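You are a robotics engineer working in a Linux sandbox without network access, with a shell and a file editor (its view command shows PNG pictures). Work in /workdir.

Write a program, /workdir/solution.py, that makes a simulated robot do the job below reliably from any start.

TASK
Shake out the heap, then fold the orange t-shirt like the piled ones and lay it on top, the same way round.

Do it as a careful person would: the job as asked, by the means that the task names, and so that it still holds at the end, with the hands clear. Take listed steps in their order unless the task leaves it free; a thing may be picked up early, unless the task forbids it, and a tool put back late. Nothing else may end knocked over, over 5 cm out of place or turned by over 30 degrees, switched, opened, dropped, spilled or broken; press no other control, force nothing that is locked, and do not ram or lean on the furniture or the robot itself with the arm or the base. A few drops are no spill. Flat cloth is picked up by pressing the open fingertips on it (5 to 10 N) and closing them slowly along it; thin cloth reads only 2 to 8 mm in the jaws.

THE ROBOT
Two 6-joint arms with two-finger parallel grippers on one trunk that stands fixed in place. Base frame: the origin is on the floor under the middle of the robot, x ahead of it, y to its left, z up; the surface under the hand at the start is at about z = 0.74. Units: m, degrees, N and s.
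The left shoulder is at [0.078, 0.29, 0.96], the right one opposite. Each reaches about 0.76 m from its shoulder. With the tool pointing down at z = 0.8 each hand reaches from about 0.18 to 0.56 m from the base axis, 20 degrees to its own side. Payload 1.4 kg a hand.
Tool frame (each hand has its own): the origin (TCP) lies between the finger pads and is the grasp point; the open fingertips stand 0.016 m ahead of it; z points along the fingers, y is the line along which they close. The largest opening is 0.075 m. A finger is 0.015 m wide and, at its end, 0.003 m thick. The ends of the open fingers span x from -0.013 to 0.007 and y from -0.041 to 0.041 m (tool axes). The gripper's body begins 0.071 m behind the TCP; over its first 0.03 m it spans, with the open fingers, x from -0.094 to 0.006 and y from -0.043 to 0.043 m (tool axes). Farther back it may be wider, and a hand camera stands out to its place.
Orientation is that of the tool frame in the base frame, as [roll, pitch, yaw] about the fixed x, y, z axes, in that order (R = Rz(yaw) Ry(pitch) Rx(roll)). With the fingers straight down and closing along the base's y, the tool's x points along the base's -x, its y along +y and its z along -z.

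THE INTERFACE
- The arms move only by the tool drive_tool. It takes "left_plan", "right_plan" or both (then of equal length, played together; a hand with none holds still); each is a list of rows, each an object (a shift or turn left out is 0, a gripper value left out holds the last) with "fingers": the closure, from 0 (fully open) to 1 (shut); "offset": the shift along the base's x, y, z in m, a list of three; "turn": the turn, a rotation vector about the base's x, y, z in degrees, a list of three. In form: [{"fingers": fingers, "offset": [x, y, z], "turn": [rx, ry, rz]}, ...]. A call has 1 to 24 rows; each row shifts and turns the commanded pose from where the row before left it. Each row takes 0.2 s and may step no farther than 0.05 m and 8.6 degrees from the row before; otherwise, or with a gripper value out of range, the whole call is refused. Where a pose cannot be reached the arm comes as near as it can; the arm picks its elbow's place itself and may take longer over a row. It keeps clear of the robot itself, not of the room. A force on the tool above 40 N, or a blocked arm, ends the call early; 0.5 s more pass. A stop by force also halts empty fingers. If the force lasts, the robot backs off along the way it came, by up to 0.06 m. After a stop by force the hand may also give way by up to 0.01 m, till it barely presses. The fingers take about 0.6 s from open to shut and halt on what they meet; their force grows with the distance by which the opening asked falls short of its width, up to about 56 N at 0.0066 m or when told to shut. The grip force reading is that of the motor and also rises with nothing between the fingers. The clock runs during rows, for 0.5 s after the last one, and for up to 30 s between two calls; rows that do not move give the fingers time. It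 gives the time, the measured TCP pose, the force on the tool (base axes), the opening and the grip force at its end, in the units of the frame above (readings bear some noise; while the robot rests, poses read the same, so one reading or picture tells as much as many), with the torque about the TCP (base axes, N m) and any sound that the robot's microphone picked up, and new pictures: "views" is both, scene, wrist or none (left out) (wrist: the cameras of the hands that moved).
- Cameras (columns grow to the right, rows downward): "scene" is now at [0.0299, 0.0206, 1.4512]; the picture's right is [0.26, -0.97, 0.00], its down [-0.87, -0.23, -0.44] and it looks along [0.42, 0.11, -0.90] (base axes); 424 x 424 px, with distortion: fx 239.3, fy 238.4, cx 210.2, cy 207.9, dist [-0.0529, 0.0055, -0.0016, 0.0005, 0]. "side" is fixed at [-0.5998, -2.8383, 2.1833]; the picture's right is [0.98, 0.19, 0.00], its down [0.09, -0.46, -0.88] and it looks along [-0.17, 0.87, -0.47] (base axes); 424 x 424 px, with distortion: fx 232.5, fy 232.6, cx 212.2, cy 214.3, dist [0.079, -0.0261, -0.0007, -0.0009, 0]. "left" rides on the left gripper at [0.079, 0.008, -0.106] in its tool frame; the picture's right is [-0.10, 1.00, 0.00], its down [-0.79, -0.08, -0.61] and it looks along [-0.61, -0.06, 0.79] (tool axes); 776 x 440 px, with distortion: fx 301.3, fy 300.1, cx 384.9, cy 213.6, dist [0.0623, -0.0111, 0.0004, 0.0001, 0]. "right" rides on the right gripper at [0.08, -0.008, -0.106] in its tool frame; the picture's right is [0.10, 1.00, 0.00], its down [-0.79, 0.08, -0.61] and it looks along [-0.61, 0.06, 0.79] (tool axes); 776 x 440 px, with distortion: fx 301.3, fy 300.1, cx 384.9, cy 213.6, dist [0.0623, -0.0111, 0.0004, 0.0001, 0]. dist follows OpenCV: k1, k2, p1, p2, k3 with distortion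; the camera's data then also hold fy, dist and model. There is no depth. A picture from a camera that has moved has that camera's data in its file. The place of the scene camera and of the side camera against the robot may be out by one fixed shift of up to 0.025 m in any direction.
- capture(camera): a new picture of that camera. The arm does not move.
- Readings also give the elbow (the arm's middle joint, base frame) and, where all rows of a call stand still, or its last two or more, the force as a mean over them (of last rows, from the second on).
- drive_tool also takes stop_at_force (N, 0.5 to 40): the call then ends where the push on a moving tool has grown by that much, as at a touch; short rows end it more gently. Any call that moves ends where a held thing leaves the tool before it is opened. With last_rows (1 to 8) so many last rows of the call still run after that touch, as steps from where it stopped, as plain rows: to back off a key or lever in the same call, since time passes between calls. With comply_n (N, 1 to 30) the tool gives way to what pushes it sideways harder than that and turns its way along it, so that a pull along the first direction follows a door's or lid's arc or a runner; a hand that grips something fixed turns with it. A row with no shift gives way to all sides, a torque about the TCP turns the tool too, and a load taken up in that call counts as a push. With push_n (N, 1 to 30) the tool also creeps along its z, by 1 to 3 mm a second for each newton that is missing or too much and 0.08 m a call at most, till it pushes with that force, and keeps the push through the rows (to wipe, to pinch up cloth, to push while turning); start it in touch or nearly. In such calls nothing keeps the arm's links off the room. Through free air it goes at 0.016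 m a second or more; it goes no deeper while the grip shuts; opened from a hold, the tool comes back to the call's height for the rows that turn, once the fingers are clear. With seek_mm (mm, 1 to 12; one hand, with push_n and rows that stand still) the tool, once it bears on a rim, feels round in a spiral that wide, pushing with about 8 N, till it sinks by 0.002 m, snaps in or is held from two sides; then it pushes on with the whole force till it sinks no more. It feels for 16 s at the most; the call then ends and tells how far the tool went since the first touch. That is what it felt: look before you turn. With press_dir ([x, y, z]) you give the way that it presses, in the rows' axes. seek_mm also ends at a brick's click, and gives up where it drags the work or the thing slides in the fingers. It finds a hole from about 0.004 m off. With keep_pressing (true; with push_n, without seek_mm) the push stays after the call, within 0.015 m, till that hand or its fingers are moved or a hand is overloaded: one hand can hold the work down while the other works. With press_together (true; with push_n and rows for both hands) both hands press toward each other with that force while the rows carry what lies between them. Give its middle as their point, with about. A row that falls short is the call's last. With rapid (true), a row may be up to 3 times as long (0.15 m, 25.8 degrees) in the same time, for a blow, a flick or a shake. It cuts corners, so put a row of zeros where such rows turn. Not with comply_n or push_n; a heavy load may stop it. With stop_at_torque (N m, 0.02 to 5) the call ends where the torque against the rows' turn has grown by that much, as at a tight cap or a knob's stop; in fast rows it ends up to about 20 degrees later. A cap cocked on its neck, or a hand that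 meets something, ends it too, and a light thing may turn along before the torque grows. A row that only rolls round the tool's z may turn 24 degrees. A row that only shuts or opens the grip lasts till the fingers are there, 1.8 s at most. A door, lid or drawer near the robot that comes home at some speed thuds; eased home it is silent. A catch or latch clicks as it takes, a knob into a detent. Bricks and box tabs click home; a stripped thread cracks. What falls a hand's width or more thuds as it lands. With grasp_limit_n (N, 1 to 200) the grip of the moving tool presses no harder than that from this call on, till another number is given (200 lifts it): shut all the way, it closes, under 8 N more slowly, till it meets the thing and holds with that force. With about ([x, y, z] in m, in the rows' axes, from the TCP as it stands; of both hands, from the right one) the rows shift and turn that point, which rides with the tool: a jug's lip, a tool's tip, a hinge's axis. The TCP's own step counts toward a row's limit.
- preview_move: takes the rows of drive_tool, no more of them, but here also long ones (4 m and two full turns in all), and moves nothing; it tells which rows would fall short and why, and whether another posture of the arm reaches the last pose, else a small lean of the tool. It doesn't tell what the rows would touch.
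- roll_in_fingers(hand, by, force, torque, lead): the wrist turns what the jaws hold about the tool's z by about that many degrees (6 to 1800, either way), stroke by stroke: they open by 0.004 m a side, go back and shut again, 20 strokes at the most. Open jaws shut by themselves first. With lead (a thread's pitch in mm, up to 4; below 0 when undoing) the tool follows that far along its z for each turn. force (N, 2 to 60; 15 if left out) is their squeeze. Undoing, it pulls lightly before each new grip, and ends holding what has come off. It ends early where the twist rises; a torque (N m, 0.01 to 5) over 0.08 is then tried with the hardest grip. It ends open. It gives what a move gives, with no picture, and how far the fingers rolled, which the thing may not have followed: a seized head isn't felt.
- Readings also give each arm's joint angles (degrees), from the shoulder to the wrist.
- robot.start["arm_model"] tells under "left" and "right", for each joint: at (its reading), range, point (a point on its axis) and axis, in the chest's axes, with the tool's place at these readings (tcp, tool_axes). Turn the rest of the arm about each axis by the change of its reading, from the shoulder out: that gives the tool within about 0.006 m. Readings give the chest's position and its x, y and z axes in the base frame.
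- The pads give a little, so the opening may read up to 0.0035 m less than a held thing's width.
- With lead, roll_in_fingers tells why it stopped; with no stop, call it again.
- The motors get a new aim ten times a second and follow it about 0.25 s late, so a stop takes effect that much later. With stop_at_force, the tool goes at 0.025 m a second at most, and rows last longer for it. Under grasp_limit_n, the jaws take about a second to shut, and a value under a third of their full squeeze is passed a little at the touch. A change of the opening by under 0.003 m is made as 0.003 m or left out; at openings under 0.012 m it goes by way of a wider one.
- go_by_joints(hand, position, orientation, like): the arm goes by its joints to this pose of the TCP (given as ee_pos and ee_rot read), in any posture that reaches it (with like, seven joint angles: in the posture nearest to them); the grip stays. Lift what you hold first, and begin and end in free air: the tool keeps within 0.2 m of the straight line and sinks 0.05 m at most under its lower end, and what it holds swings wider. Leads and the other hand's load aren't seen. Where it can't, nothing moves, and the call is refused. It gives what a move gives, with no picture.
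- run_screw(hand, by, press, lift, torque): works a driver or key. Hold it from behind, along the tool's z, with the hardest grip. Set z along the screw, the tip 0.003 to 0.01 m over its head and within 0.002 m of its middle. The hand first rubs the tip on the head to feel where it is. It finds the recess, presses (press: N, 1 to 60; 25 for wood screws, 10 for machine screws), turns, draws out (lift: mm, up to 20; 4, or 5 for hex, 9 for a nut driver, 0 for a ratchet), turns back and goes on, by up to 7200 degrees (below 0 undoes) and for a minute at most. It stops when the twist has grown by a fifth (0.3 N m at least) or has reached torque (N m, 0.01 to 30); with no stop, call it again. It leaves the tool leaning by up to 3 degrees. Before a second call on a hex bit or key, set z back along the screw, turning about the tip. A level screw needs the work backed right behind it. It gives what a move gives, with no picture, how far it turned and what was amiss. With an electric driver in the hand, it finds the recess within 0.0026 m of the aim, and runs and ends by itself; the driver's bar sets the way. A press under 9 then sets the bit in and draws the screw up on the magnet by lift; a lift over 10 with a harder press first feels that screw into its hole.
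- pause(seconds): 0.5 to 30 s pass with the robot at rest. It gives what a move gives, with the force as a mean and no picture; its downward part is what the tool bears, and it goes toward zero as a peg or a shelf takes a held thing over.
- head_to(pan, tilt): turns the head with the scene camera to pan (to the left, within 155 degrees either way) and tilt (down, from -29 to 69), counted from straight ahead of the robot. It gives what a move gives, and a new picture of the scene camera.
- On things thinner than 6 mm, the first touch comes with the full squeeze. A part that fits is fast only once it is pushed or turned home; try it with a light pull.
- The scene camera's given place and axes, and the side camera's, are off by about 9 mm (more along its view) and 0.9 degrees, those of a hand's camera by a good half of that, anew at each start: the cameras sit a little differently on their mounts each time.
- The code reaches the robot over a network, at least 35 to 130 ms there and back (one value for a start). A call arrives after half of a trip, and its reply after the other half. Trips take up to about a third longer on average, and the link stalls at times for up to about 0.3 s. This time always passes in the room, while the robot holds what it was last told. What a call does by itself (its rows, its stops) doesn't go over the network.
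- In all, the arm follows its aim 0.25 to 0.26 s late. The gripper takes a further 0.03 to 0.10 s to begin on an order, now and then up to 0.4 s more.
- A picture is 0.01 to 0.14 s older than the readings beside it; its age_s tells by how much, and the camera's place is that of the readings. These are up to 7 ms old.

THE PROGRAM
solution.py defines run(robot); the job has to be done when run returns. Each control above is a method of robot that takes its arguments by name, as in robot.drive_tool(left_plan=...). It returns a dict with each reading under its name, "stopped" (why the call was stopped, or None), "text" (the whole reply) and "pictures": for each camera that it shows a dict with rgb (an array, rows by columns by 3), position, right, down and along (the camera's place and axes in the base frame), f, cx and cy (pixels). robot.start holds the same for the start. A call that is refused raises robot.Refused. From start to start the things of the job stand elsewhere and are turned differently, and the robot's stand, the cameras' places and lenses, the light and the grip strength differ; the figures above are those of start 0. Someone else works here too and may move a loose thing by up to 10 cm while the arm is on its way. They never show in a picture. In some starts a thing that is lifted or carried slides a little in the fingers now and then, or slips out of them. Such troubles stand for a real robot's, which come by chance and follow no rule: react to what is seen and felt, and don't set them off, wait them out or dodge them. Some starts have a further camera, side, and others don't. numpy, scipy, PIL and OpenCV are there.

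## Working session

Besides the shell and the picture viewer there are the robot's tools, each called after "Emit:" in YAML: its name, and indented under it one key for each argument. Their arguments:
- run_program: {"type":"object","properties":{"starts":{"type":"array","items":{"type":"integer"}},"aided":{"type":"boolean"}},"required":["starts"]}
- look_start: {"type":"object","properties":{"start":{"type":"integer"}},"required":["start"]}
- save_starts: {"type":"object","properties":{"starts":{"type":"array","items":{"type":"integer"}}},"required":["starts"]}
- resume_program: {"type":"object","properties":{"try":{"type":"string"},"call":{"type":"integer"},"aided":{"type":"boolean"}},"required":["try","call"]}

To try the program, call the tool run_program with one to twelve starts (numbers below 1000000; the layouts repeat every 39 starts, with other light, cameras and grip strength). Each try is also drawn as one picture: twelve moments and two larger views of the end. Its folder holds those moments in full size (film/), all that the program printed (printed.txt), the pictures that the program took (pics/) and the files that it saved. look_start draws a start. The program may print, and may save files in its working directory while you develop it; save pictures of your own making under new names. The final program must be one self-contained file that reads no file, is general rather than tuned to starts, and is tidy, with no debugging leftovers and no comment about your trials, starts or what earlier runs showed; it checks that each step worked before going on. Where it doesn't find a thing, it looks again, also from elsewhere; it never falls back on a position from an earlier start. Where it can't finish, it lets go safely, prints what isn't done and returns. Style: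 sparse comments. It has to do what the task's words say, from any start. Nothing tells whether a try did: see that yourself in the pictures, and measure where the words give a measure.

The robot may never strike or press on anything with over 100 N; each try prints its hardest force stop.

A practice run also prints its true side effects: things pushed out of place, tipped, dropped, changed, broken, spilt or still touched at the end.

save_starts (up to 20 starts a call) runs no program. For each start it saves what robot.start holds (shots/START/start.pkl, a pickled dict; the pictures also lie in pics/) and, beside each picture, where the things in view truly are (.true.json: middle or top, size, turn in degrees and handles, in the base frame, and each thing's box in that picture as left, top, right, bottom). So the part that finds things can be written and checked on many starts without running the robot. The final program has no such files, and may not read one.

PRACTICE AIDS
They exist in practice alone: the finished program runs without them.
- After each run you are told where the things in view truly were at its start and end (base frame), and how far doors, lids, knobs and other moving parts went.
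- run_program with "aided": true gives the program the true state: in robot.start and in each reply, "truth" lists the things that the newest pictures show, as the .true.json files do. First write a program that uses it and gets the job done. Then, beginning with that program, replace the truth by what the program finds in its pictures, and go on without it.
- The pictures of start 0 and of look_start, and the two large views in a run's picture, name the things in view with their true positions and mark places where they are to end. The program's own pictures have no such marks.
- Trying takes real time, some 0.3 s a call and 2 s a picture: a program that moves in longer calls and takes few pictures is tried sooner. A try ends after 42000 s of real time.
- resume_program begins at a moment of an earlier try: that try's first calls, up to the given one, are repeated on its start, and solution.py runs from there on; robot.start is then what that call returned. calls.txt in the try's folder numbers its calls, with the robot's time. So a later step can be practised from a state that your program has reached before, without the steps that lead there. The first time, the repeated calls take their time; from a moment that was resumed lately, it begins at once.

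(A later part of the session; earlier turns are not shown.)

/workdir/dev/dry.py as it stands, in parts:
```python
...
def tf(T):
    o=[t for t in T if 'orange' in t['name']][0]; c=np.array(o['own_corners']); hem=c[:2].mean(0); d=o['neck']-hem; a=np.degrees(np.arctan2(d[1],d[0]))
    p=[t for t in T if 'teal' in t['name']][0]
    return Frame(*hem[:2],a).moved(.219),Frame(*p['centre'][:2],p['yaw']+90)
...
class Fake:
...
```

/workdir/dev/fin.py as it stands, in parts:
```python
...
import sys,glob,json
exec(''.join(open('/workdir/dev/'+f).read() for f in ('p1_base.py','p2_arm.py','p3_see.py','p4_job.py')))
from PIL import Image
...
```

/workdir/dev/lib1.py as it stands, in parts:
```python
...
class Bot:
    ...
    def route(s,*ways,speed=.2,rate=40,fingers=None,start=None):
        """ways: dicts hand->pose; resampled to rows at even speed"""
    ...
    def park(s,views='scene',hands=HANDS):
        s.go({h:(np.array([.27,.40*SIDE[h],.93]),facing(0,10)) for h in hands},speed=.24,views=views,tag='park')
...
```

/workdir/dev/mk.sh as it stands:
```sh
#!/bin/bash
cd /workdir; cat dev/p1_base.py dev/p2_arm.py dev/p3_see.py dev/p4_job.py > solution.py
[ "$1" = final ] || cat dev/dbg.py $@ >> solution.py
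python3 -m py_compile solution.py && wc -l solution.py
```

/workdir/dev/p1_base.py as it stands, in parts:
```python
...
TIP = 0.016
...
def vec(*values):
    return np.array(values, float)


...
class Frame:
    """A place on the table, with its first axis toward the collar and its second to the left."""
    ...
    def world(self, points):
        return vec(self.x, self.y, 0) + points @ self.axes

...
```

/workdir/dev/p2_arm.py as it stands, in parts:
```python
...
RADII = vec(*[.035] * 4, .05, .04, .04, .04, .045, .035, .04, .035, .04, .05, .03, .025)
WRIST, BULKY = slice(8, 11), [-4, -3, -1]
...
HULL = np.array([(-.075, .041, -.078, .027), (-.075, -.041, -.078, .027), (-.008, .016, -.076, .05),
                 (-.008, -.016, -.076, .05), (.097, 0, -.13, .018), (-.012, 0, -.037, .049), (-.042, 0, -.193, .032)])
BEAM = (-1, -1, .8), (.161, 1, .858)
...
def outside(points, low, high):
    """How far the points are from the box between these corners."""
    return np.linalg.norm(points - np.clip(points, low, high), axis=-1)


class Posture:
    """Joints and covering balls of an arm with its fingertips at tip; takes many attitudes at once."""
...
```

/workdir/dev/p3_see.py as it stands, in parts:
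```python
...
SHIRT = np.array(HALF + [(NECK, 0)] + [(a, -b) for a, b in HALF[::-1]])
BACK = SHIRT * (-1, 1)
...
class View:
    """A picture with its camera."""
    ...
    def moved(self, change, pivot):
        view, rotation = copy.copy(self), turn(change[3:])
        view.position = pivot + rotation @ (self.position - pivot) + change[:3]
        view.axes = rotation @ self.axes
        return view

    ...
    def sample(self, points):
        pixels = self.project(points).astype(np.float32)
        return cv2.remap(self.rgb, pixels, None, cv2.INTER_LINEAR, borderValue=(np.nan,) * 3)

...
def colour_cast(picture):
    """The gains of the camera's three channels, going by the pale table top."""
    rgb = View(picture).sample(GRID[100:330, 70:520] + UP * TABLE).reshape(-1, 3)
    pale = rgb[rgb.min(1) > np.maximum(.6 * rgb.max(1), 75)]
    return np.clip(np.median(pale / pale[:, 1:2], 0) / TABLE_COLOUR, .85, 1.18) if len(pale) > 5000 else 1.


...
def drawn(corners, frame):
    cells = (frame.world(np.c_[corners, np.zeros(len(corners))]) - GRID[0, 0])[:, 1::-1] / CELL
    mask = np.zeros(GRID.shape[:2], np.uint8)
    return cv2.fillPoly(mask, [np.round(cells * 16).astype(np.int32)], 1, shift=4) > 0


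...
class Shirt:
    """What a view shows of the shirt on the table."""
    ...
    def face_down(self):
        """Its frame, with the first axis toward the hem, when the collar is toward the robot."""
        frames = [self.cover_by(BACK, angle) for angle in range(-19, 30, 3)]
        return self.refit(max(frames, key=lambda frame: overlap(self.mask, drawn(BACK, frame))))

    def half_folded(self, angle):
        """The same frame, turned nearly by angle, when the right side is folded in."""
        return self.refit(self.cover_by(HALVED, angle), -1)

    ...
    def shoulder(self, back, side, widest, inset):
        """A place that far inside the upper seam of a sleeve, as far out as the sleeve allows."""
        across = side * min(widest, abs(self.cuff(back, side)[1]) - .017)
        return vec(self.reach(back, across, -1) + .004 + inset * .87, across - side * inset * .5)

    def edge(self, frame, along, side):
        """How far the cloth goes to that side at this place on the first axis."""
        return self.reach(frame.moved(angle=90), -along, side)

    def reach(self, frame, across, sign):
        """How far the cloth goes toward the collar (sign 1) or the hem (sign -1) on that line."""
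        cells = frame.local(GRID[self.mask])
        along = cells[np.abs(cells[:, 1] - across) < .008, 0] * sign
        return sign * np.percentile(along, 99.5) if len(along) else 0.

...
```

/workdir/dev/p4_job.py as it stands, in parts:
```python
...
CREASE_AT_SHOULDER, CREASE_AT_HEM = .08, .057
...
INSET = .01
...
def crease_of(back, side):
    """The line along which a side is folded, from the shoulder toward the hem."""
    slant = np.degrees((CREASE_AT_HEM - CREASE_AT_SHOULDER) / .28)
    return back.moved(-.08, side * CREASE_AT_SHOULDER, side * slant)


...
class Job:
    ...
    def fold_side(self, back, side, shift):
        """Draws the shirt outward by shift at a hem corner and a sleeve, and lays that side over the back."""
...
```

View /workdir/m1.png

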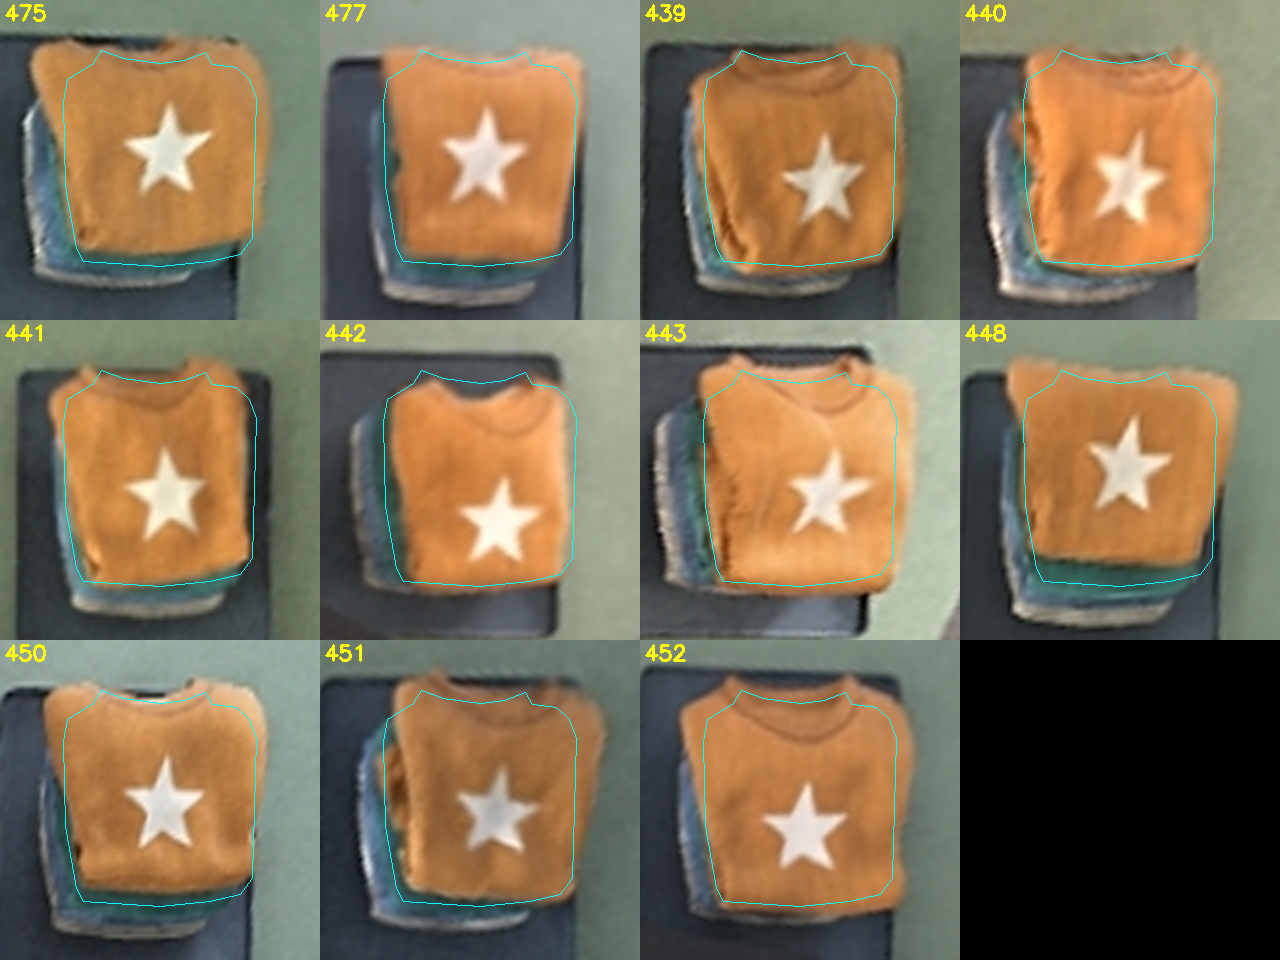

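View /workdir/m.png

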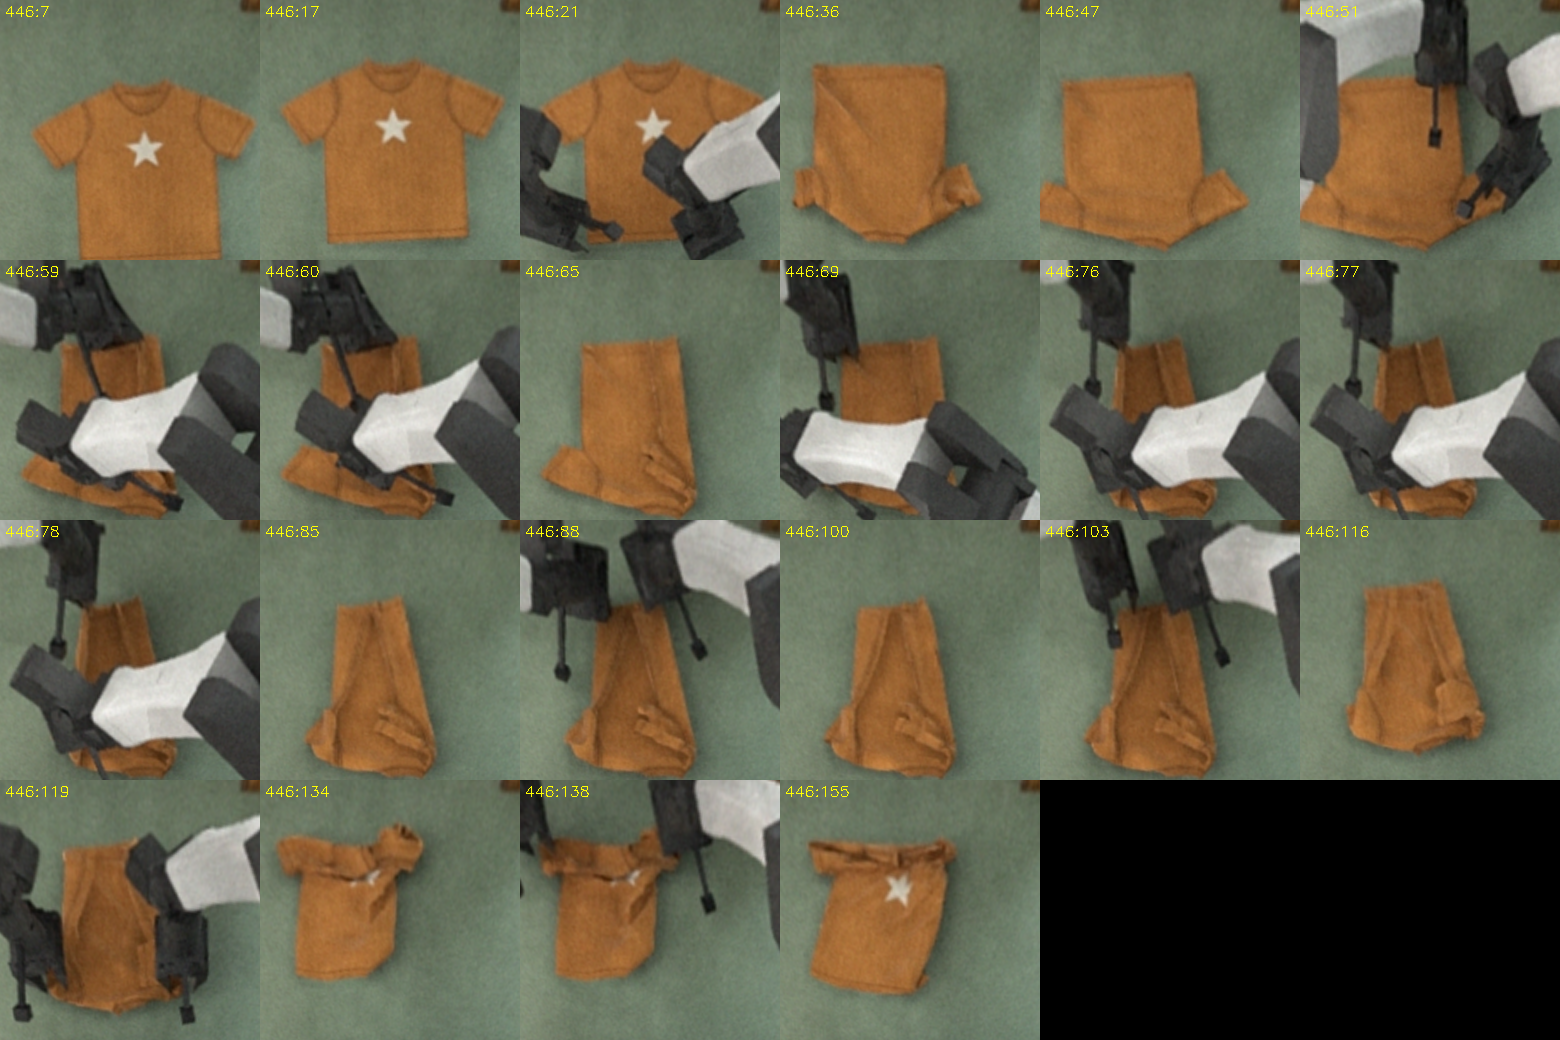

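```bash
cd /workdir; d=runs/066_start446; ls $d/pics | grep png | sed 's/.png//' | awk -F_ '$1>=65 && $1<=88' | tr '\n' ' '; ls $d/film; sed -n 52,74p $d/calls.txt | tr '\n' ';'; python - <<'E'
import sys,glob,json
exec(''.join(open('/workdir/dev/'+f).read() for f in ('p1_base.py','p2_arm.py','p3_see.py','p4_job.py')))
from PIL import Image
d='/workdir/runs/066_start446/pics/'
def load(f):
    p=json.load(open(d+f+'.json')); p['rgb']=np.array(Image.open(d+f+'.png').convert('RGB')); return p
def V(f): p=load(f); return View(p,colour_cast(load('065_scene')))
s0=Shirt(V('047_scene')); b0=s0.face_down(); print(b0.x,b0.y,b0.angle)
s=Shirt(V('065_scene')); b=s.half_folded(b0.angle); print(b.x,b.y,b.angle,s.edge(b,.18,-1),s.edge(b,.18,1),s.edge(b,-.07,-1))
lack=np.clip(s.edge(b,.18,-1)+CREASE_AT_HEM-.003,0,.01); b=b.moved(-.08,0,np.degrees(lack/.26)).moved(.08)
widest=np.clip(.26-b(-.06,0)[1],.15,.2); hem=s.reach(b,.11,1)-.02; print(lack,widest,s.shoulder(b,1,widest,INSET),hem,s.edge(b,hem,1)-INSET)
T=[]
for f,fr in (('047_scene',b0),('065_scene',b),('076_scene',b),('078_scene',b)):
    v=V(f); n=380; x,y=np.meshgrid(np.linspace(.66,.18,n),np.linspace(.38,-.10,n),indexing='ij')
    im=np.nan_to_num(v.sample(np.dstack([x,y,0*x+.75]))).clip(0,255).astype(np.uint8)
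    px=lambda P:np.round(np.c_[(.38-P[:,1]),(.66-P[:,0])]/.48*n).astype(np.int32)
    cv2.polylines(im,[px(fr.world(np.c_[BACK,0*BACK[:,0]]))],True,(0,255,255),1)
    for sd in (-1,1): c=crease_of(fr,sd); cv2.polylines(im,[px(np.array([c(-.04,0),c(.3,0)]))],False,(255,255,0),1)
    T.append(im)
W=[cv2.resize(np.array(Image.open(f).convert('RGB')),(760,431)) for f in (sorted(glob.glob(d+'07[0-5]_left.png'))[-1],sorted(glob.glob(d+'07[0-5]_right.png'))[-1])]
Image.fromarray(np.vstack([np.hstack(T),np.hstack(W)])).save('/workdir/m.png')
E
```

```text
065_scene 069_left 069_right 069_scene 071_left 071_right 073_left 073_right 076_scene 077_scene 078_scene 085_scene 088_left 088_right 088_scene 00_0s.png
01_18s.png
02_47s.png
03_68s.png
04_96s.png
05_116s.png
06_151s.png
07_163s.png
08_222s.png
09_265s.png
10_332s.png
11_341s.png
52 134.6 s drive_tool;53 135.8 s drive_tool;54 140.0 s drive_tool;55 141.1 s drive_tool;56 145.3 s drive_tool;57 148.1 s drive_tool;58 151.5 s drive_tool;59 152.2 s drive_tool;60 153.0 s drive_tool;61 153.7 s drive_tool;62 155.0 s drive_tool;63 156.2 s drive_tool;64 158.3 s drive_tool;65 163.0 s drive_tool;66 163.1 s capture;67 168.2 s drive_tool;68 169.4 s drive_tool;69 173.9 s drive_tool;70 175.3 s drive_tool;71 179.7 s drive_tool;72 181.0 s drive_tool;73 185.2 s drive_tool;74 188.0 s drive_tool;0.39680021772955987 0.1469119887145652 1.1161324056710384
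0.3837498766024066 0.07636930232466355 -0.5774424277698813 -0.04855963876898189 0.13338959652132532 -0.08004147860811901
0.005440361231018115 0.18260752995549054 [-0.06305711  0.17760753] 0.16741613115176562 0.11810931481850044
```

View /workdir/m.png

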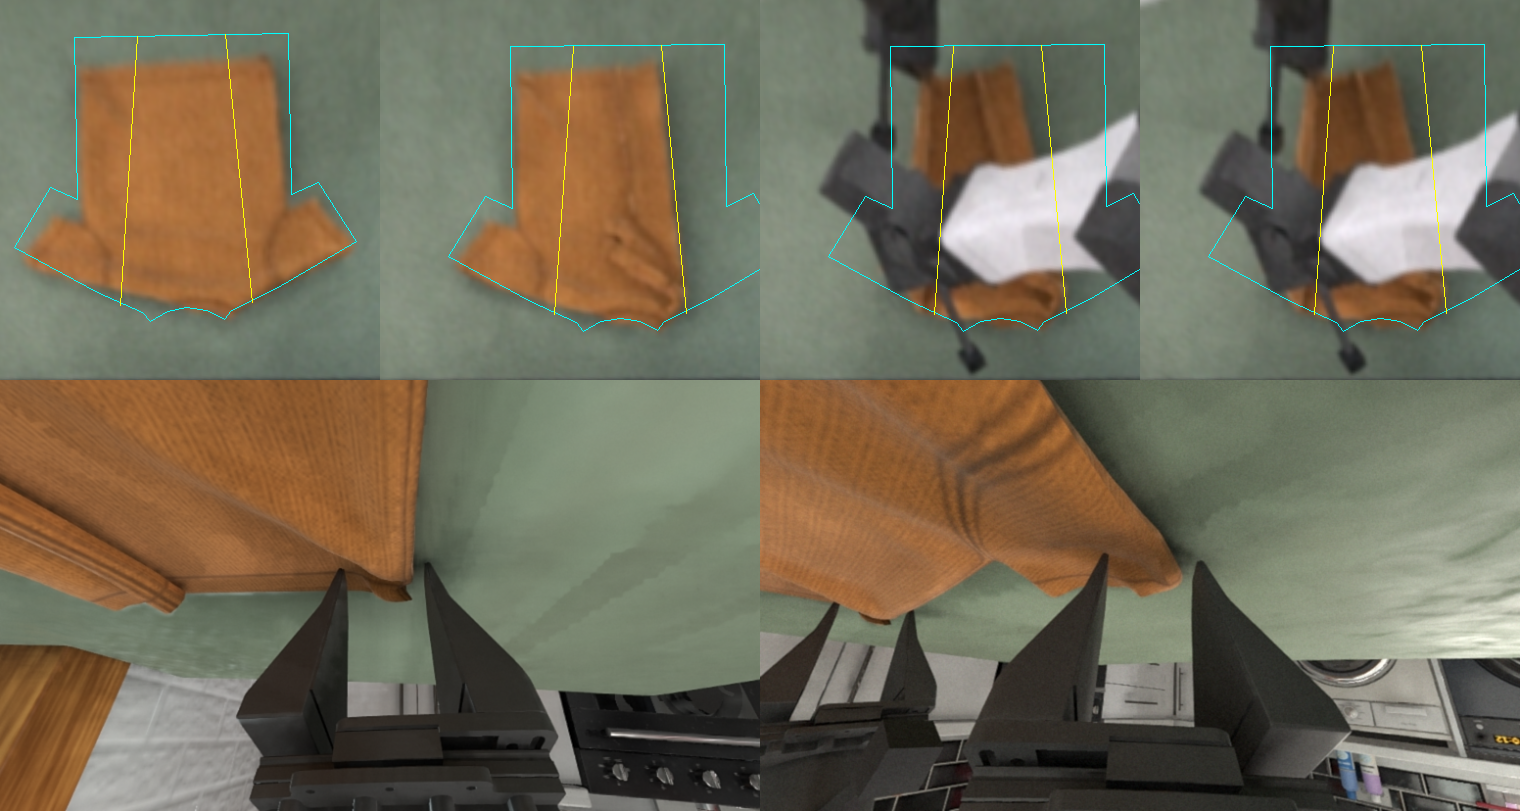

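```bash
cd /workdir; cat > solution.py <<'E'
def run(robot):
    print(robot.start['stopped']); print(robot.start['text'][:1500])
E
```

```text
(no output)
```

Emit:
resume_program:
  try: "066_start446"
  call: 58

```text
start 446: the program ran to its end; ended at 151 s after 0 calls; force stops 0; side effects: baby tee is still touched; picture: runs/067_start446/film.png
truly, at the start (base frame, m): orange baby t-shirt middle [0.426, 0.028, 0.742], its own corners (two of the hem, then the upper outer ends) [[0.237, 0.154, 0.742], [0.25, -0.115, 0.744], [0.523, -0.177, 0.743], [0.503, 0.241, 0.743]], the middle of its top edge [0.586, 0.036, 0.742], 100% lying open; folded teal t-shirt middle [0.324, -0.377, 0.794], turned -72.0 degrees; folded blue t-shirt middle [0.327, -0.37, 0.774], turned -72.0 degrees; folded cream t-shirt middle [0.326, -0.374, 0.754], turned -73.0 degrees; clothes tray middle [0.325, -0.376, 0.746], turned -72.0 degrees
truly, at the end (base frame, m): orange baby t-shirt middle [0.407, 0.084, 0.753], its own corners (two of the hem, then the upper outer ends) [[0.567, 0.139, 0.791], [0.578, 0.091, 0.756], [0.358, 0.068, 0.759], [0.314, 0.175, 0.793]], the middle of its top edge [0.257, 0.045, 0.744], 57% lying open
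None
time: 151.5
left_ee_pos: [0.5475, 0.1362, 0.7987]
left_ee_rot: [177.0, 26.2, 168.0]
left_force: [0.1, 0.9, -0.9]
left_ft_torque: [-0.12, -0.05, 0.05]
left_finger_gap: 0.0027
left_grip_force: 56.5
left_joint angles: [20.1, 48.7, 0.0, 78.5, 27.2, 96.5, 7.2]
left_elbow: [0.265, 0.2251, 1.134]
right_ee_pos: [0.2929, 0.1724, 0.8184]
right_ee_rot: [154.2, 35.7, -165.2]
right_force: [1.8, 4.3, -1.3]
right_ft_torque: [-0.06, -0.03, 0.1]
right_finger_gap: 0.0022
right_grip_force: 55.4
right_joint angles: [62.6, 38.3, 0.0, 101.2, -2.2, 95.5, 37.2]
right_elbow: [0.1439, -0.1372, 1.167]
right hand out of reach, approached as far as the arm can: row 10 (row 10: the arm would meet the robot's body; short by 0.008 m and 7.0 degrees)
left joints allow a turn about the tool's z of: [120.0, -110.0]
right joints allow a turn about the tool's z of: [0.0, -160.0]
chest position: [-0.0001, 0.0001, 0.9601]
chest axes: [[1.0, 0.0, 0.0], [0.0, 1.0, 0.0], [0.0, 0.0, 1.0]]
head pan, tilt: [-7.9, 62.1]
```

```bash
cd /workdir; dev/mk.sh final; grep -l "robot's body" runs/*/log.txt 2>/dev/null | wc -l; ls runs/*/log.txt | wc -l; grep -B1 -h "robot's body" runs/0[4-6]*/log.txt | grep -v '^--' | cut -c1-250 | tail -12; cat > /tmp/k.py <<'E'
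import sys,glob,json
exec(''.join(open('/workdir/dev/'+f).read() for f in ('p1_base.py','p2_arm.py','p3_see.py','p4_job.py')))
np.set_printoptions(linewidth=170,suppress=True,precision=3)
R=Rotation.from_euler('xyz',[154.2,35.7,-165.2],degrees=True).as_matrix(); tip=vec(.2929,.1724,.8184)+TIP*R[:,2]
a=Posture('right',tip,R); print(tip,a.joints,a.clearance)
hull=np.r_[a.balls[WRIST],tip+HULL[:,:3]@R.T]; r=np.r_[RADII[WRIST],HULL[:,3]]
print(np.c_[hull,r,outside(hull,*BEAM)-r]); print(a.balls[4:8])
E
python /tmp/k.py
```

```text
1319 solution.py
29
435
061 fold_left>fold_side>carry>carry t=158/1609 | l [0.565 0.075 0.777] e[ 0 16 18] F[-9  6  2] g0.0027 | r [0.336 0.096 0.807] e[ 8 40 45] F[ 0 -1  0] g0.0027
   !! ["right hand out of reach, approached as far as the arm can: row 1 (row 1: the arm would meet the robot's body; short by 0.012 m and 7.0 degrees)"]
006 _run_module_as_main>_run_code t=244/37 | r [ 0.222 -0.31   0.855] e[ 0 -3 43] F[ 0 -1  1] g0.0596
   !! ["right hand out of reach, approached as far as the arm can: row 4 (row 4: the arm would meet the robot's body; short by 0.005 m and 0.0 degrees)"] [([-179.9, 10.3, -179.8], [-47.4, 4.1, 0.0, 101.0, 67.9, 82.4, -46.7]), ([-179.7, 0.1, -175.9], 
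039 shake_out>take>set_down>set_down t=92/552 | l [0.188 0.025 0.751] e[  1 -11 -36] F[ 2 -4 -1] g0.0401 | r [ 0.229 -0.126  0.771] e[ -7 -10 -12] F[-2  1 -4] g0.0397
   !! ["left hand out of reach, approached as far as the arm can: row 1 (row 1: the arm would meet the robot's body; short by 0.026 m and 0.0 degrees)"] [([-169.2, -36.8, -131.2], [36.6, 32.2, 0.0, 145.4, -7.8, 53.1, 92.4]), ([178.6, 34.2, -47.5], [3
040 shake_out>take>set_down>set_down>press t=94/577 | l [0.186 0.036 0.753] e[  1 -12  22] F[ 1 -1 -1] g0.0399 | r [ 0.248 -0.105  0.758] e[14 20 22] F[0 0 1] g0.0397
   !! ["left hand out of reach, approached as far as the arm can: row 8 (row 8: the arm would meet the robot's body; short by 0.005 m and 1.0 degrees)"] [([-167.1, -36.0, -133.0], [34.9, 30.6, 0.0, 147.9, -8.6, 53.2, 89.5]), ([-177.2, 33.5, -46.0], [
041 ease                         t=95/585 | l [0.186 0.037 0.755] e[ 0  1 -6] F[ 0 -1 -4] g0.0399 | r [ 0.243 -0.107  0.76 ] e[-4 -3 -6] F[ 2  1 -2] g0.0397
   !! ["left hand out of reach, approached as far as the arm can: row 1 (row 1: the arm would meet the robot's body; short by 0.005 m and 0.0 degrees)"] [([-167.1, -36.0, -133.0], [34.8, 30.0, 0.0, 148.0, -7.9, 53.2, 89.3]), ([-178.4, 33.7, -46.7], [
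059 shake_out>take>set_down>set_down>press t=135/797 | l [0.185 0.031 0.759] e[  3 -21  35] F[1 0 1] g0.0399 | r [ 0.224 -0.104  0.748] e[10 22 14] F[-1  0  0] g0.0397
   !! ["right hand out of reach, approached as far as the arm can: row 13 (row 13: the arm would meet the robot's body; short by 0.003 m and 0.0 degrees)", "stopped in row 14 (left hand): the force on the tool changed by as much as was asked; the com
[0.299 0.181 0.807] [ 62.637  38.214 101.28   -2.219  -5.582  37.215] -0.0074899285566919875
[[ 0.238  0.045  1.02   0.045  0.135]
 [ 0.275  0.115  0.993  0.035  0.142]
 [ 0.285  0.135  1.013  0.04   0.159]
 [ 0.308  0.187  0.922  0.027  0.133]
 [ 0.347  0.121  0.893  0.027  0.162]
 [ 0.268  0.154  0.873  0.05   0.058]
 [ 0.283  0.128  0.861  0.05   0.072]
 [ 0.172  0.089  0.845  0.018 -0.007]
 [ 0.294  0.163  0.841  0.049  0.084]
 [ 0.256  0.083  0.972  0.032  0.116]]
[[ 0.144 -0.137  1.167]
 [ 0.168 -0.092  1.131]
 [ 0.191 -0.046  1.094]
 [ 0.215 -0.001  1.057]]
```

View /workdir/runs/066_start446/pics/076_scene.png

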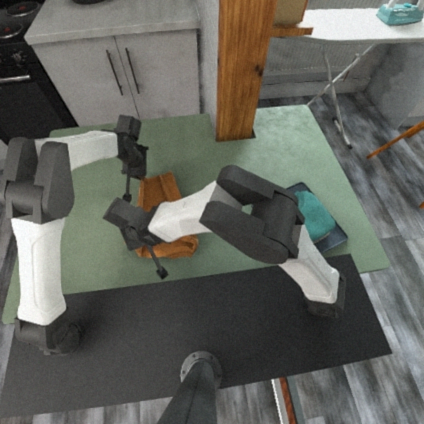

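```bash
cd /workdir; sed -n 41,100p dev/dry.py | cut -c1-260
```

```text
        return s.r
    def note(s,tag,k,v,lim):
        if v<lim: d=s.stats.setdefault(tag,{}); d[k]=min(d.get(k,1e9),round(float(v)))
def dpeek(j):
    arms, held = j.arms, dict(j.arms.aim)
    upright = held['right'][0] + UP * .005, facing(j.pile.angle - 90, -32, 10)
    arms.carry(*arms.chain({**held, 'right': upright}), rest=1)
    tip,att=arms.aim['right']; cam=tip+att@vec(.08,-.008,-.122)
    if os.environ.get('P'): print('   pile %.2f %.2f %d cam'%(j.pile.x,j.pile.y,j.pile.angle),(j.pile.local(cam)*1e3).round(),'looks',(j.pile.axes@att@vec(-.61,.06,.79)).round(2),'turn %.0f left %.0f'%tuple(np.linalg.norm(turn_between(held[h][1],arms.aim[h][1]
    arms.carry(held)
if __name__=='__main__':
  for n in (map(int,sys.argv[1:]) if sys.argv[1:] else range(20)):
    r=Fake(n); j=Job(r); S,j.pile=tf(r.truth); r.pile=j.pile; a=j.arms; a.pile=j.pile; arrange=a.arrange; j.bare_view=lambda:0
    a.park()
    a.travel(arrange({'left': (S(-.02, 0, .79), facing(S.angle, -10)),'right': (j.pile(0, 0, .83), facing(j.pile.angle, -10))})); a.go(arrange(shifted(a.aim,UP*.07)))
    def shape(c,f): sh=Shirt.__new__(Shirt); sh.mask=drawn(c,f); sh.rise=0; sh.changed=lambda v:0; sh.spread=sh.face_down=lambda:f; sh.half_folded=lambda a:f; j.shirt=sh
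    shape(SHIRT,S)
    def look(): a.park(); shape(SHIRT,Frame(.51,(S.y+j.berth().y)/2,S.angle/3))
    j.look=look; j.overhang=lambda *a:dict(left=0,right=0); Q=[vec(.015,0,0),vec(-.015,.015*(-1)**n,.25*(-1)**(n//2))]; j.track_pile=lambda:0; find_pile=lambda v:None; j.landing=lambda:(dpeek(j),Q.pop())[1]
    j.shake_out(); a.park(); S=j.berth().moved(.03); shape(SHIRT*(-1,.9),S); j.smooth(); a.park(); S=Frame(.41,S.y,S.angle); rim=j.tray_rim(); shape(SHIRT*(-1,1),S)
    j.fold_right(); a.park(); G=S.moved(0,-max(S.y-max(rim+.15,np.clip(rim+.19,.055,.07)),0)); shape(SHIRT*(-1,1),G)
    j.fold_left(); a.park(); S=G.moved(0,max(rim+.165-G(-.08,0)[1],0)); shape(np.c_[-SHIRT[:,0]*.94-.008,SHIRT[:,1].clip(-.06,.06)],S)
    j.fold_hem(); a.park(); shape(np.c_[(-SHIRT[:,0]).clip(-1,.045),SHIRT[:,1].clip(-.075,.075)],S); j.stack(); a.park(); j.pat(); a.park()
    print(n,'t %.0f'%(r.r['time']),r.stats)
```

```bash
cd /workdir; cat > dev/dry4.py <<'E'
# sweep of the side folds over shirt places
src=open('/workdir/dev/dry.py').read().split("if __name__")[0]; exec(src)
from multiprocessing import Pool
import itertools
def one(q,verbose=False):
    side,x,y,ang,droop=q
    r=Fake(17); j=Job(r); S,j.pile=tf(r.truth); r.pile=j.pile; a=j.arms; a.pile=j.pile; j.bare_view=lambda:0
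    j.pile=a.pile=Frame(.35,min(y-.28,-.2) if side>0 else y-.38,0)
    a.park(); f=Frame(x,y,ang); c=SHIRT*(-1,.96); c[:,0]=np.minimum(c[:,0],.19)-droop*np.maximum(np.abs(c[:,1])-.1,0)*(c[:,0]<0)
    sh=Shirt.__new__(Shirt); sh.mask=drawn(c,f); sh.rise=0; sh.changed=lambda v:0; j.shirt=sh; j.overhang=lambda *a:dict(left=0,right=0)
    r.stats={}; worst={}
    def note(tag,k,v,lim): worst[k]=min(worst.get(k,1e9),round(float(v)))
    r.note=note
    if verbose:
        c0=a.carry
        def carry(*w,**k):
            for p in w: t,R=p['right']; A=Posture('right',t,R); print(t.round(3),Rot.from_matrix(R).as_euler('xyz',degrees=True).round(),A.joints.round(),'clear %.3f'%A.clearance)
            print([round(Posture('right',*s['right']).clearance*1e3) for s in a.route(w,.1)]); c0(*w,**k)
        a.carry=carry
    j.fold_side(f,side,0 if side>0 else .07)
    return q,worst
if __name__=='__main__':
    print(one((1,.372,.07,0,0),True))
    Q=list(itertools.product([1],(.35,.365,.38,.395,.41),(.04,.07,.11),(-8,0,10),(0,)))+list(itertools.product([-1],(.36,.38,.40),(.1,.15),(-5,10),(0,)))
    with Pool(4) as p: R=p.map(one,Q)
    for q,w in R:
        if w['trunkr']<8 or w['gap']<20 or min(w['slackr'],w['slackl'])<-1: print(q,{k:w[k] for k in('trunkr','gap','slackr','slackl')})
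    print(len(R))
E
time python dev/dry4.py; grep -h "see:.*state 3" runs/0[56]*/log.txt | wc -l; grep -h -A3 "see:.*state 3" runs/0[56]*/log.txt | grep wish | python -c "
import sys,re,numpy as np
R=np.array([[float(x) for x in re.findall(r'-?\d+\.\d+',l)] for l in sys.stdin]); print(len(R)); print(np.percentile(R,[0,2,10,50,90,100],axis=0).round(3))"
```

```text
[0.325 0.249 0.754] [-180.   41. -121.] [65. 60. 70.  8. -4.  5.] clear 0.064
[0.325 0.249 0.762] [-180.   41. -121.] [65. 60. 70. 10. -4.  5.] clear 0.063
[0.321 0.203 0.794] [ 172.   45. -143.] [ 65.  45.  92.  -1. -11.  20.] clear 0.026
[0.316 0.148 0.813] [145.  14. 165.] [ 56.  35. 106.   2.   0.  67.] clear 0.022
[0.314 0.115 0.789] [153.  10. 135.] [ 59.  35. 106.  14. -15.  99.] clear 0.022
[0.312 0.094 0.762] [146.  -3. 128.] [ 55.  34. 125. -13.  -7. 106.] clear 0.023
[63, 62, 64, 58, 44, 32, 21, 14, 8, 4, 2, 8, 19, 21, 20, 20, 21, 22, 22, 23]
((1, 0.372, 0.07, 0, 0), {'slackl': 16, 'trunkl': 130, 'zl': 102, 'slackr': 4, 'trunkr': 2, 'zr': 92, 'gap': 29})
(1, 0.35, 0.04, -8, 0) {'trunkr': -7, 'gap': 31, 'slackr': 5, 'slackl': 16}
(1, 0.35, 0.04, 0, 0) {'trunkr': -12, 'gap': 33, 'slackr': 5, 'slackl': 16}
(1, 0.35, 0.04, 10, 0) {'trunkr': 1, 'gap': 35, 'slackr': 5, 'slackl': 16}
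(1, 0.35, 0.07, -8, 0) {'trunkr': -10, 'gap': 28, 'slackr': 5, 'slackl': 16}
(1, 0.35, 0.07, 0, 0) {'trunkr': -10, 'gap': 36, 'slackr': 4, 'slackl': 16}
(1, 0.35, 0.07, 10, 0) {'trunkr': -10, 'gap': 34, 'slackr': 4, 'slackl': 16}
(1, 0.35, 0.11, -8, 0) {'trunkr': -7, 'gap': 32, 'slackr': 5, 'slackl': 16}
(1, 0.35, 0.11, 0, 0) {'trunkr': -10, 'gap': 33, 'slackr': 5, 'slackl': 16}
(1, 0.35, 0.11, 10, 0) {'trunkr': 7, 'gap': 34, 'slackr': 4, 'slackl': 16}
(1, 0.365, 0.04, -8, 0) {'trunkr': 3, 'gap': 28, 'slackr': 4, 'slackl': 16}
(1, 0.365, 0.04, 0, 0) {'trunkr': -3, 'gap': 36, 'slackr': 4, 'slackl': 16}
(1, 0.365, 0.04, 10, 0) {'trunkr': -5, 'gap': 34, 'slackr': 5, 'slackl': 16}
(1, 0.365, 0.07, -8, 0) {'trunkr': 6, 'gap': 24, 'slackr': 5, 'slackl': 16}
(1, 0.365, 0.07, 0, 0) {'trunkr': 0, 'gap': 31, 'slackr': 4, 'slackl': 16}
(1, 0.365, 0.11, -8, 0) {'trunkr': -3, 'gap': 34, 'slackr': 5, 'slackl': 16}
(1, 0.365, 0.11, 0, 0) {'trunkr': -6, 'gap': 36, 'slackr': 5, 'slackl': 16}
(1, 0.365, 0.11, 10, 0) {'trunkr': -6, 'gap': 38, 'slackr': 5, 'slackl': 16}
(1, 0.38, 0.07, 10, 0) {'trunkr': 4, 'gap': 36, 'slackr': 5, 'slackl': 16}
(1, 0.38, 0.11, 0, 0) {'trunkr': 4, 'gap': 32, 'slackr': 5, 'slackl': 16}
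(1, 0.38, 0.11, 10, 0) {'trunkr': 1, 'gap': 35, 'slackr': 5, 'slackl': 16}
(1, 0.395, 0.04, -8, 0) {'trunkr': 17, 'gap': 13, 'slackr': 6, 'slackl': 17}
(1, 0.395, 0.04, 0, 0) {'trunkr': 6, 'gap': 26, 'slackr': 5, 'slackl': 17}
(1, 0.395, 0.04, 10, 0) {'trunkr': 6, 'gap': 38, 'slackr': 5, 'slackl': 16}
(1, 0.41, 0.07, -8, 0) {'trunkr': 20, 'gap': 17, 'slackr': 5, 'slackl': 16}
(1, 0.41, 0.11, 10, 0) {'trunkr': 7, 'gap': 31, 'slackr': 5, 'slackl': 16}
57
94
94
[[0.556 0.146 0.318 0.205]
 [0.557 0.158 0.323 0.214]
 [0.567 0.164 0.329 0.223]
 [0.581 0.178 0.341 0.23 ]
 [0.596 0.203 0.357 0.243]
 [0.606 0.235 0.365 0.255]]
real	0m39.638s
user	1m3.926s
sys	0m10.014s
```

```bash
cd /workdir; ls; ls dev; wc -l dev/p*.py solution.py; cat dev/mk.sh; cat dev/dry4.py
```

```text
__pycache__
dev
m.png
m1.png
pics
runs
shots
solution.py
start0
top.png
ac.py
an.py
bk.sh
ck.py
cl.py
co.py
col.py
cr.py
cs.py
dbg.py
dr.py
dry.py
dry2.py
dry3.py
dry4.py
e1.py
e10.py
e11.py
e12.py
e13.py
e2.py
e3.py
e4.py
e5.py
e6.py
e7.py
e8.py
e9.py
ee.py
en.py
ep.py
ev.py
fd.py
fin.py
fitc.py
fitc2.py
fitk.py
fl.py
fo.py
fr.py
fs.py
fw.py
ga.py
gg.py
gp.py
gq.py
grips.npy
gv.py
hb.py
hc.py
hg.py
hm.py
js.py
kin.py
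l1.py
la.py
ld.py
le.py
le2.py
le3.py
lib0.py
lib1.py
lib2.py
lw.py
lw2.py
ly.py
mk.sh
mont.py
mp.py
oc.py
p1_base.py
p2_035.py
p2_040.py
p2_042.py
p2_047.py
p2_048.py
p2_049.py
p2_050.py
p2_051.py
p2_052.py
p2_054.py
p2_058.py
p2_059.py
p2_060.py
p2_061.py
p2_062.py
p2_063.py
p2_064.py
p2_065.py
p2_066.py
p2_arm.py
p2_old.py
p3_035.py
p3_040.py
p3_047.py
p3_048.py
p3_049.py
p3_050.py
p3_051.py
p3_052.py
p3_054.py
p3_058.py
p3_059.py
p3_060.py
p3_061.py
p3_062.py
p3_063.py
p3_064.py
p3_065.py
p3_066.py
p3_old.py
p3_see.py
p4_023.py
p4_035.py
p4_038.py
p4_040.py
p4_042.py
p4_043.py
p4_044.py
p4_047.py
p4_048.py
p4_049.py
p4_050.py
p4_051.py
p4_052.py
p4_054.py
p4_058.py
p4_059.py
p4_060.py
p4_061.py
p4_062.py
p4_063.py
p4_064.py
p4_065.py
p4_066.py
p4_hang.py
p4_job.py
p4_old.py
pk.sh
pk10.py
pk2.py
pk3.py
pk4.py
pk5.py
pk6.py
pk7.py
pk8.py
pk9.py
pl.py
pp.py
probe.py
ps.py
reach.py
reach2.py
reach3.py
rf.py
rg.py
rs.py
sc.py
sd.py
seq.py
sm.py
sp.py
sq.py
st.py
sv.py
sw.py
sz.py
t1.py
t2.py
t3.py
t4.py
t5.py
tops.py
tpl.py
v.py
vis.py
wd.py
wfit.py
wp.py
wv.py
x.py
x_037.py
x_wide.py
     78 dev/p1_base.py
    261 dev/p2_035.py
    265 dev/p2_040.py
    265 dev/p2_042.py
    292 dev/p2_047.py
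    287 dev/p2_048.py
    290 dev/p2_049.py
    288 dev/p2_050.py
    288 dev/p2_051.py
    296 dev/p2_052.py
    299 dev/p2_054.py
    299 dev/p2_058.py
    299 dev/p2_059.py
    299 dev/p2_060.py
    302 dev/p2_061.py
    302 dev/p2_062.py
    302 dev/p2_063.py
    302 dev/p2_064.py
    302 dev/p2_065.py
    302 dev/p2_066.py
    302 dev/p2_arm.py
    228 dev/p2_old.py
    247 dev/p3_035.py
    286 dev/p3_040.py
    309 dev/p3_047.py
    323 dev/p3_048.py
    323 dev/p3_049.py
    325 dev/p3_050.py
    325 dev/p3_051.py
    332 dev/p3_052.py
    390 dev/p3_054.py
    394 dev/p3_058.py
    395 dev/p3_059.py
    394 dev/p3_060.py
    394 dev/p3_061.py
    394 dev/p3_062.py
    394 dev/p3_063.py
    394 dev/p3_064.py
    394 dev/p3_065.py
    403 dev/p3_066.py
    220 dev/p3_old.py
    403 dev/p3_see.py
    168 dev/p4_023.py
    204 dev/p4_035.py
    258 dev/p4_038.py
    253 dev/p4_040.py
    322 dev/p4_042.py
    363 dev/p4_043.py
    349 dev/p4_044.py
    352 dev/p4_047.py
    391 dev/p4_048.py
    396 dev/p4_049.py
    384 dev/p4_050.py
    390 dev/p4_051.py
    388 dev/p4_052.py
    469 dev/p4_054.py
    500 dev/p4_058.py
    512 dev/p4_059.py
    518 dev/p4_060.py
    523 dev/p4_061.py
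    525 dev/p4_062.py
    528 dev/p4_063.py
    533 dev/p4_064.py
    533 dev/p4_065.py
    536 dev/p4_066.py
    205 dev/p4_hang.py
    536 dev/p4_job.py
    192 dev/p4_old.py
     34 dev/pk10.py
     23 dev/pk2.py
     25 dev/pk3.py
     26 dev/pk4.py
     20 dev/pk5.py
     22 dev/pk6.py
     17 dev/pk7.py
     23 dev/pk8.py
     41 dev/pk9.py
      5 dev/pl.py
     16 dev/pp.py
     18 dev/probe.py
     15 dev/ps.py
   1319 solution.py
  25119 total
#!/bin/bash
cd /workdir; cat dev/p1_base.py dev/p2_arm.py dev/p3_see.py dev/p4_job.py > solution.py
[ "$1" = final ] || cat dev/dbg.py $@ >> solution.py
python3 -m py_compile solution.py && wc -l solution.py
# sweep of the side folds over shirt places
src=open('/workdir/dev/dry.py').read().split("if __name__")[0]; exec(src)
from multiprocessing import Pool
import itertools
def one(q,verbose=False):
    side,x,y,ang,droop=q
    r=Fake(17); j=Job(r); S,j.pile=tf(r.truth); r.pile=j.pile; a=j.arms; a.pile=j.pile; j.bare_view=lambda:0
    j.pile=a.pile=Frame(.35,min(y-.28,-.2) if side>0 else y-.38,0)
    a.park(); f=Frame(x,y,ang); c=SHIRT*(-1,.96); c[:,0]=np.minimum(c[:,0],.19)-droop*np.maximum(np.abs(c[:,1])-.1,0)*(c[:,0]<0)
    sh=Shirt.__new__(Shirt); sh.mask=drawn(c,f); sh.rise=0; sh.changed=lambda v:0; j.shirt=sh; j.overhang=lambda *a:dict(left=0,right=0)
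    r.stats={}; worst={}
    def note(tag,k,v,lim): worst[k]=min(worst.get(k,1e9),round(float(v)))
    r.note=note
    if verbose:
        c0=a.carry
        def carry(*w,**k):
            for p in w: t,R=p['right']; A=Posture('right',t,R); print(t.round(3),Rot.from_matrix(R).as_euler('xyz',degrees=True).round(),A.joints.round(),'clear %.3f'%A.clearance)
            print([round(Posture('right',*s['right']).clearance*1e3) for s in a.route(w,.1)]); c0(*w,**k)
        a.carry=carry
    j.fold_side(f,side,0 if side>0 else .07)
    return q,worst
if __name__=='__main__':
    print(one((1,.372,.07,0,0),True))
    Q=list(itertools.product([1],(.35,.365,.38,.395,.41),(.04,.07,.11),(-8,0,10),(0,)))+list(itertools.product([-1],(.36,.38,.40),(.1,.15),(-5,10),(0,)))
    with Pool(4) as p: R=p.map(one,Q)
    for q,w in R:
        if w['trunkr']<8 or w['gap']<20 or min(w['slackr'],w['slackl'])<-1: print(q,{k:w[k] for k in('trunkr','gap','slackr','slackl')})
    print(len(R))
```

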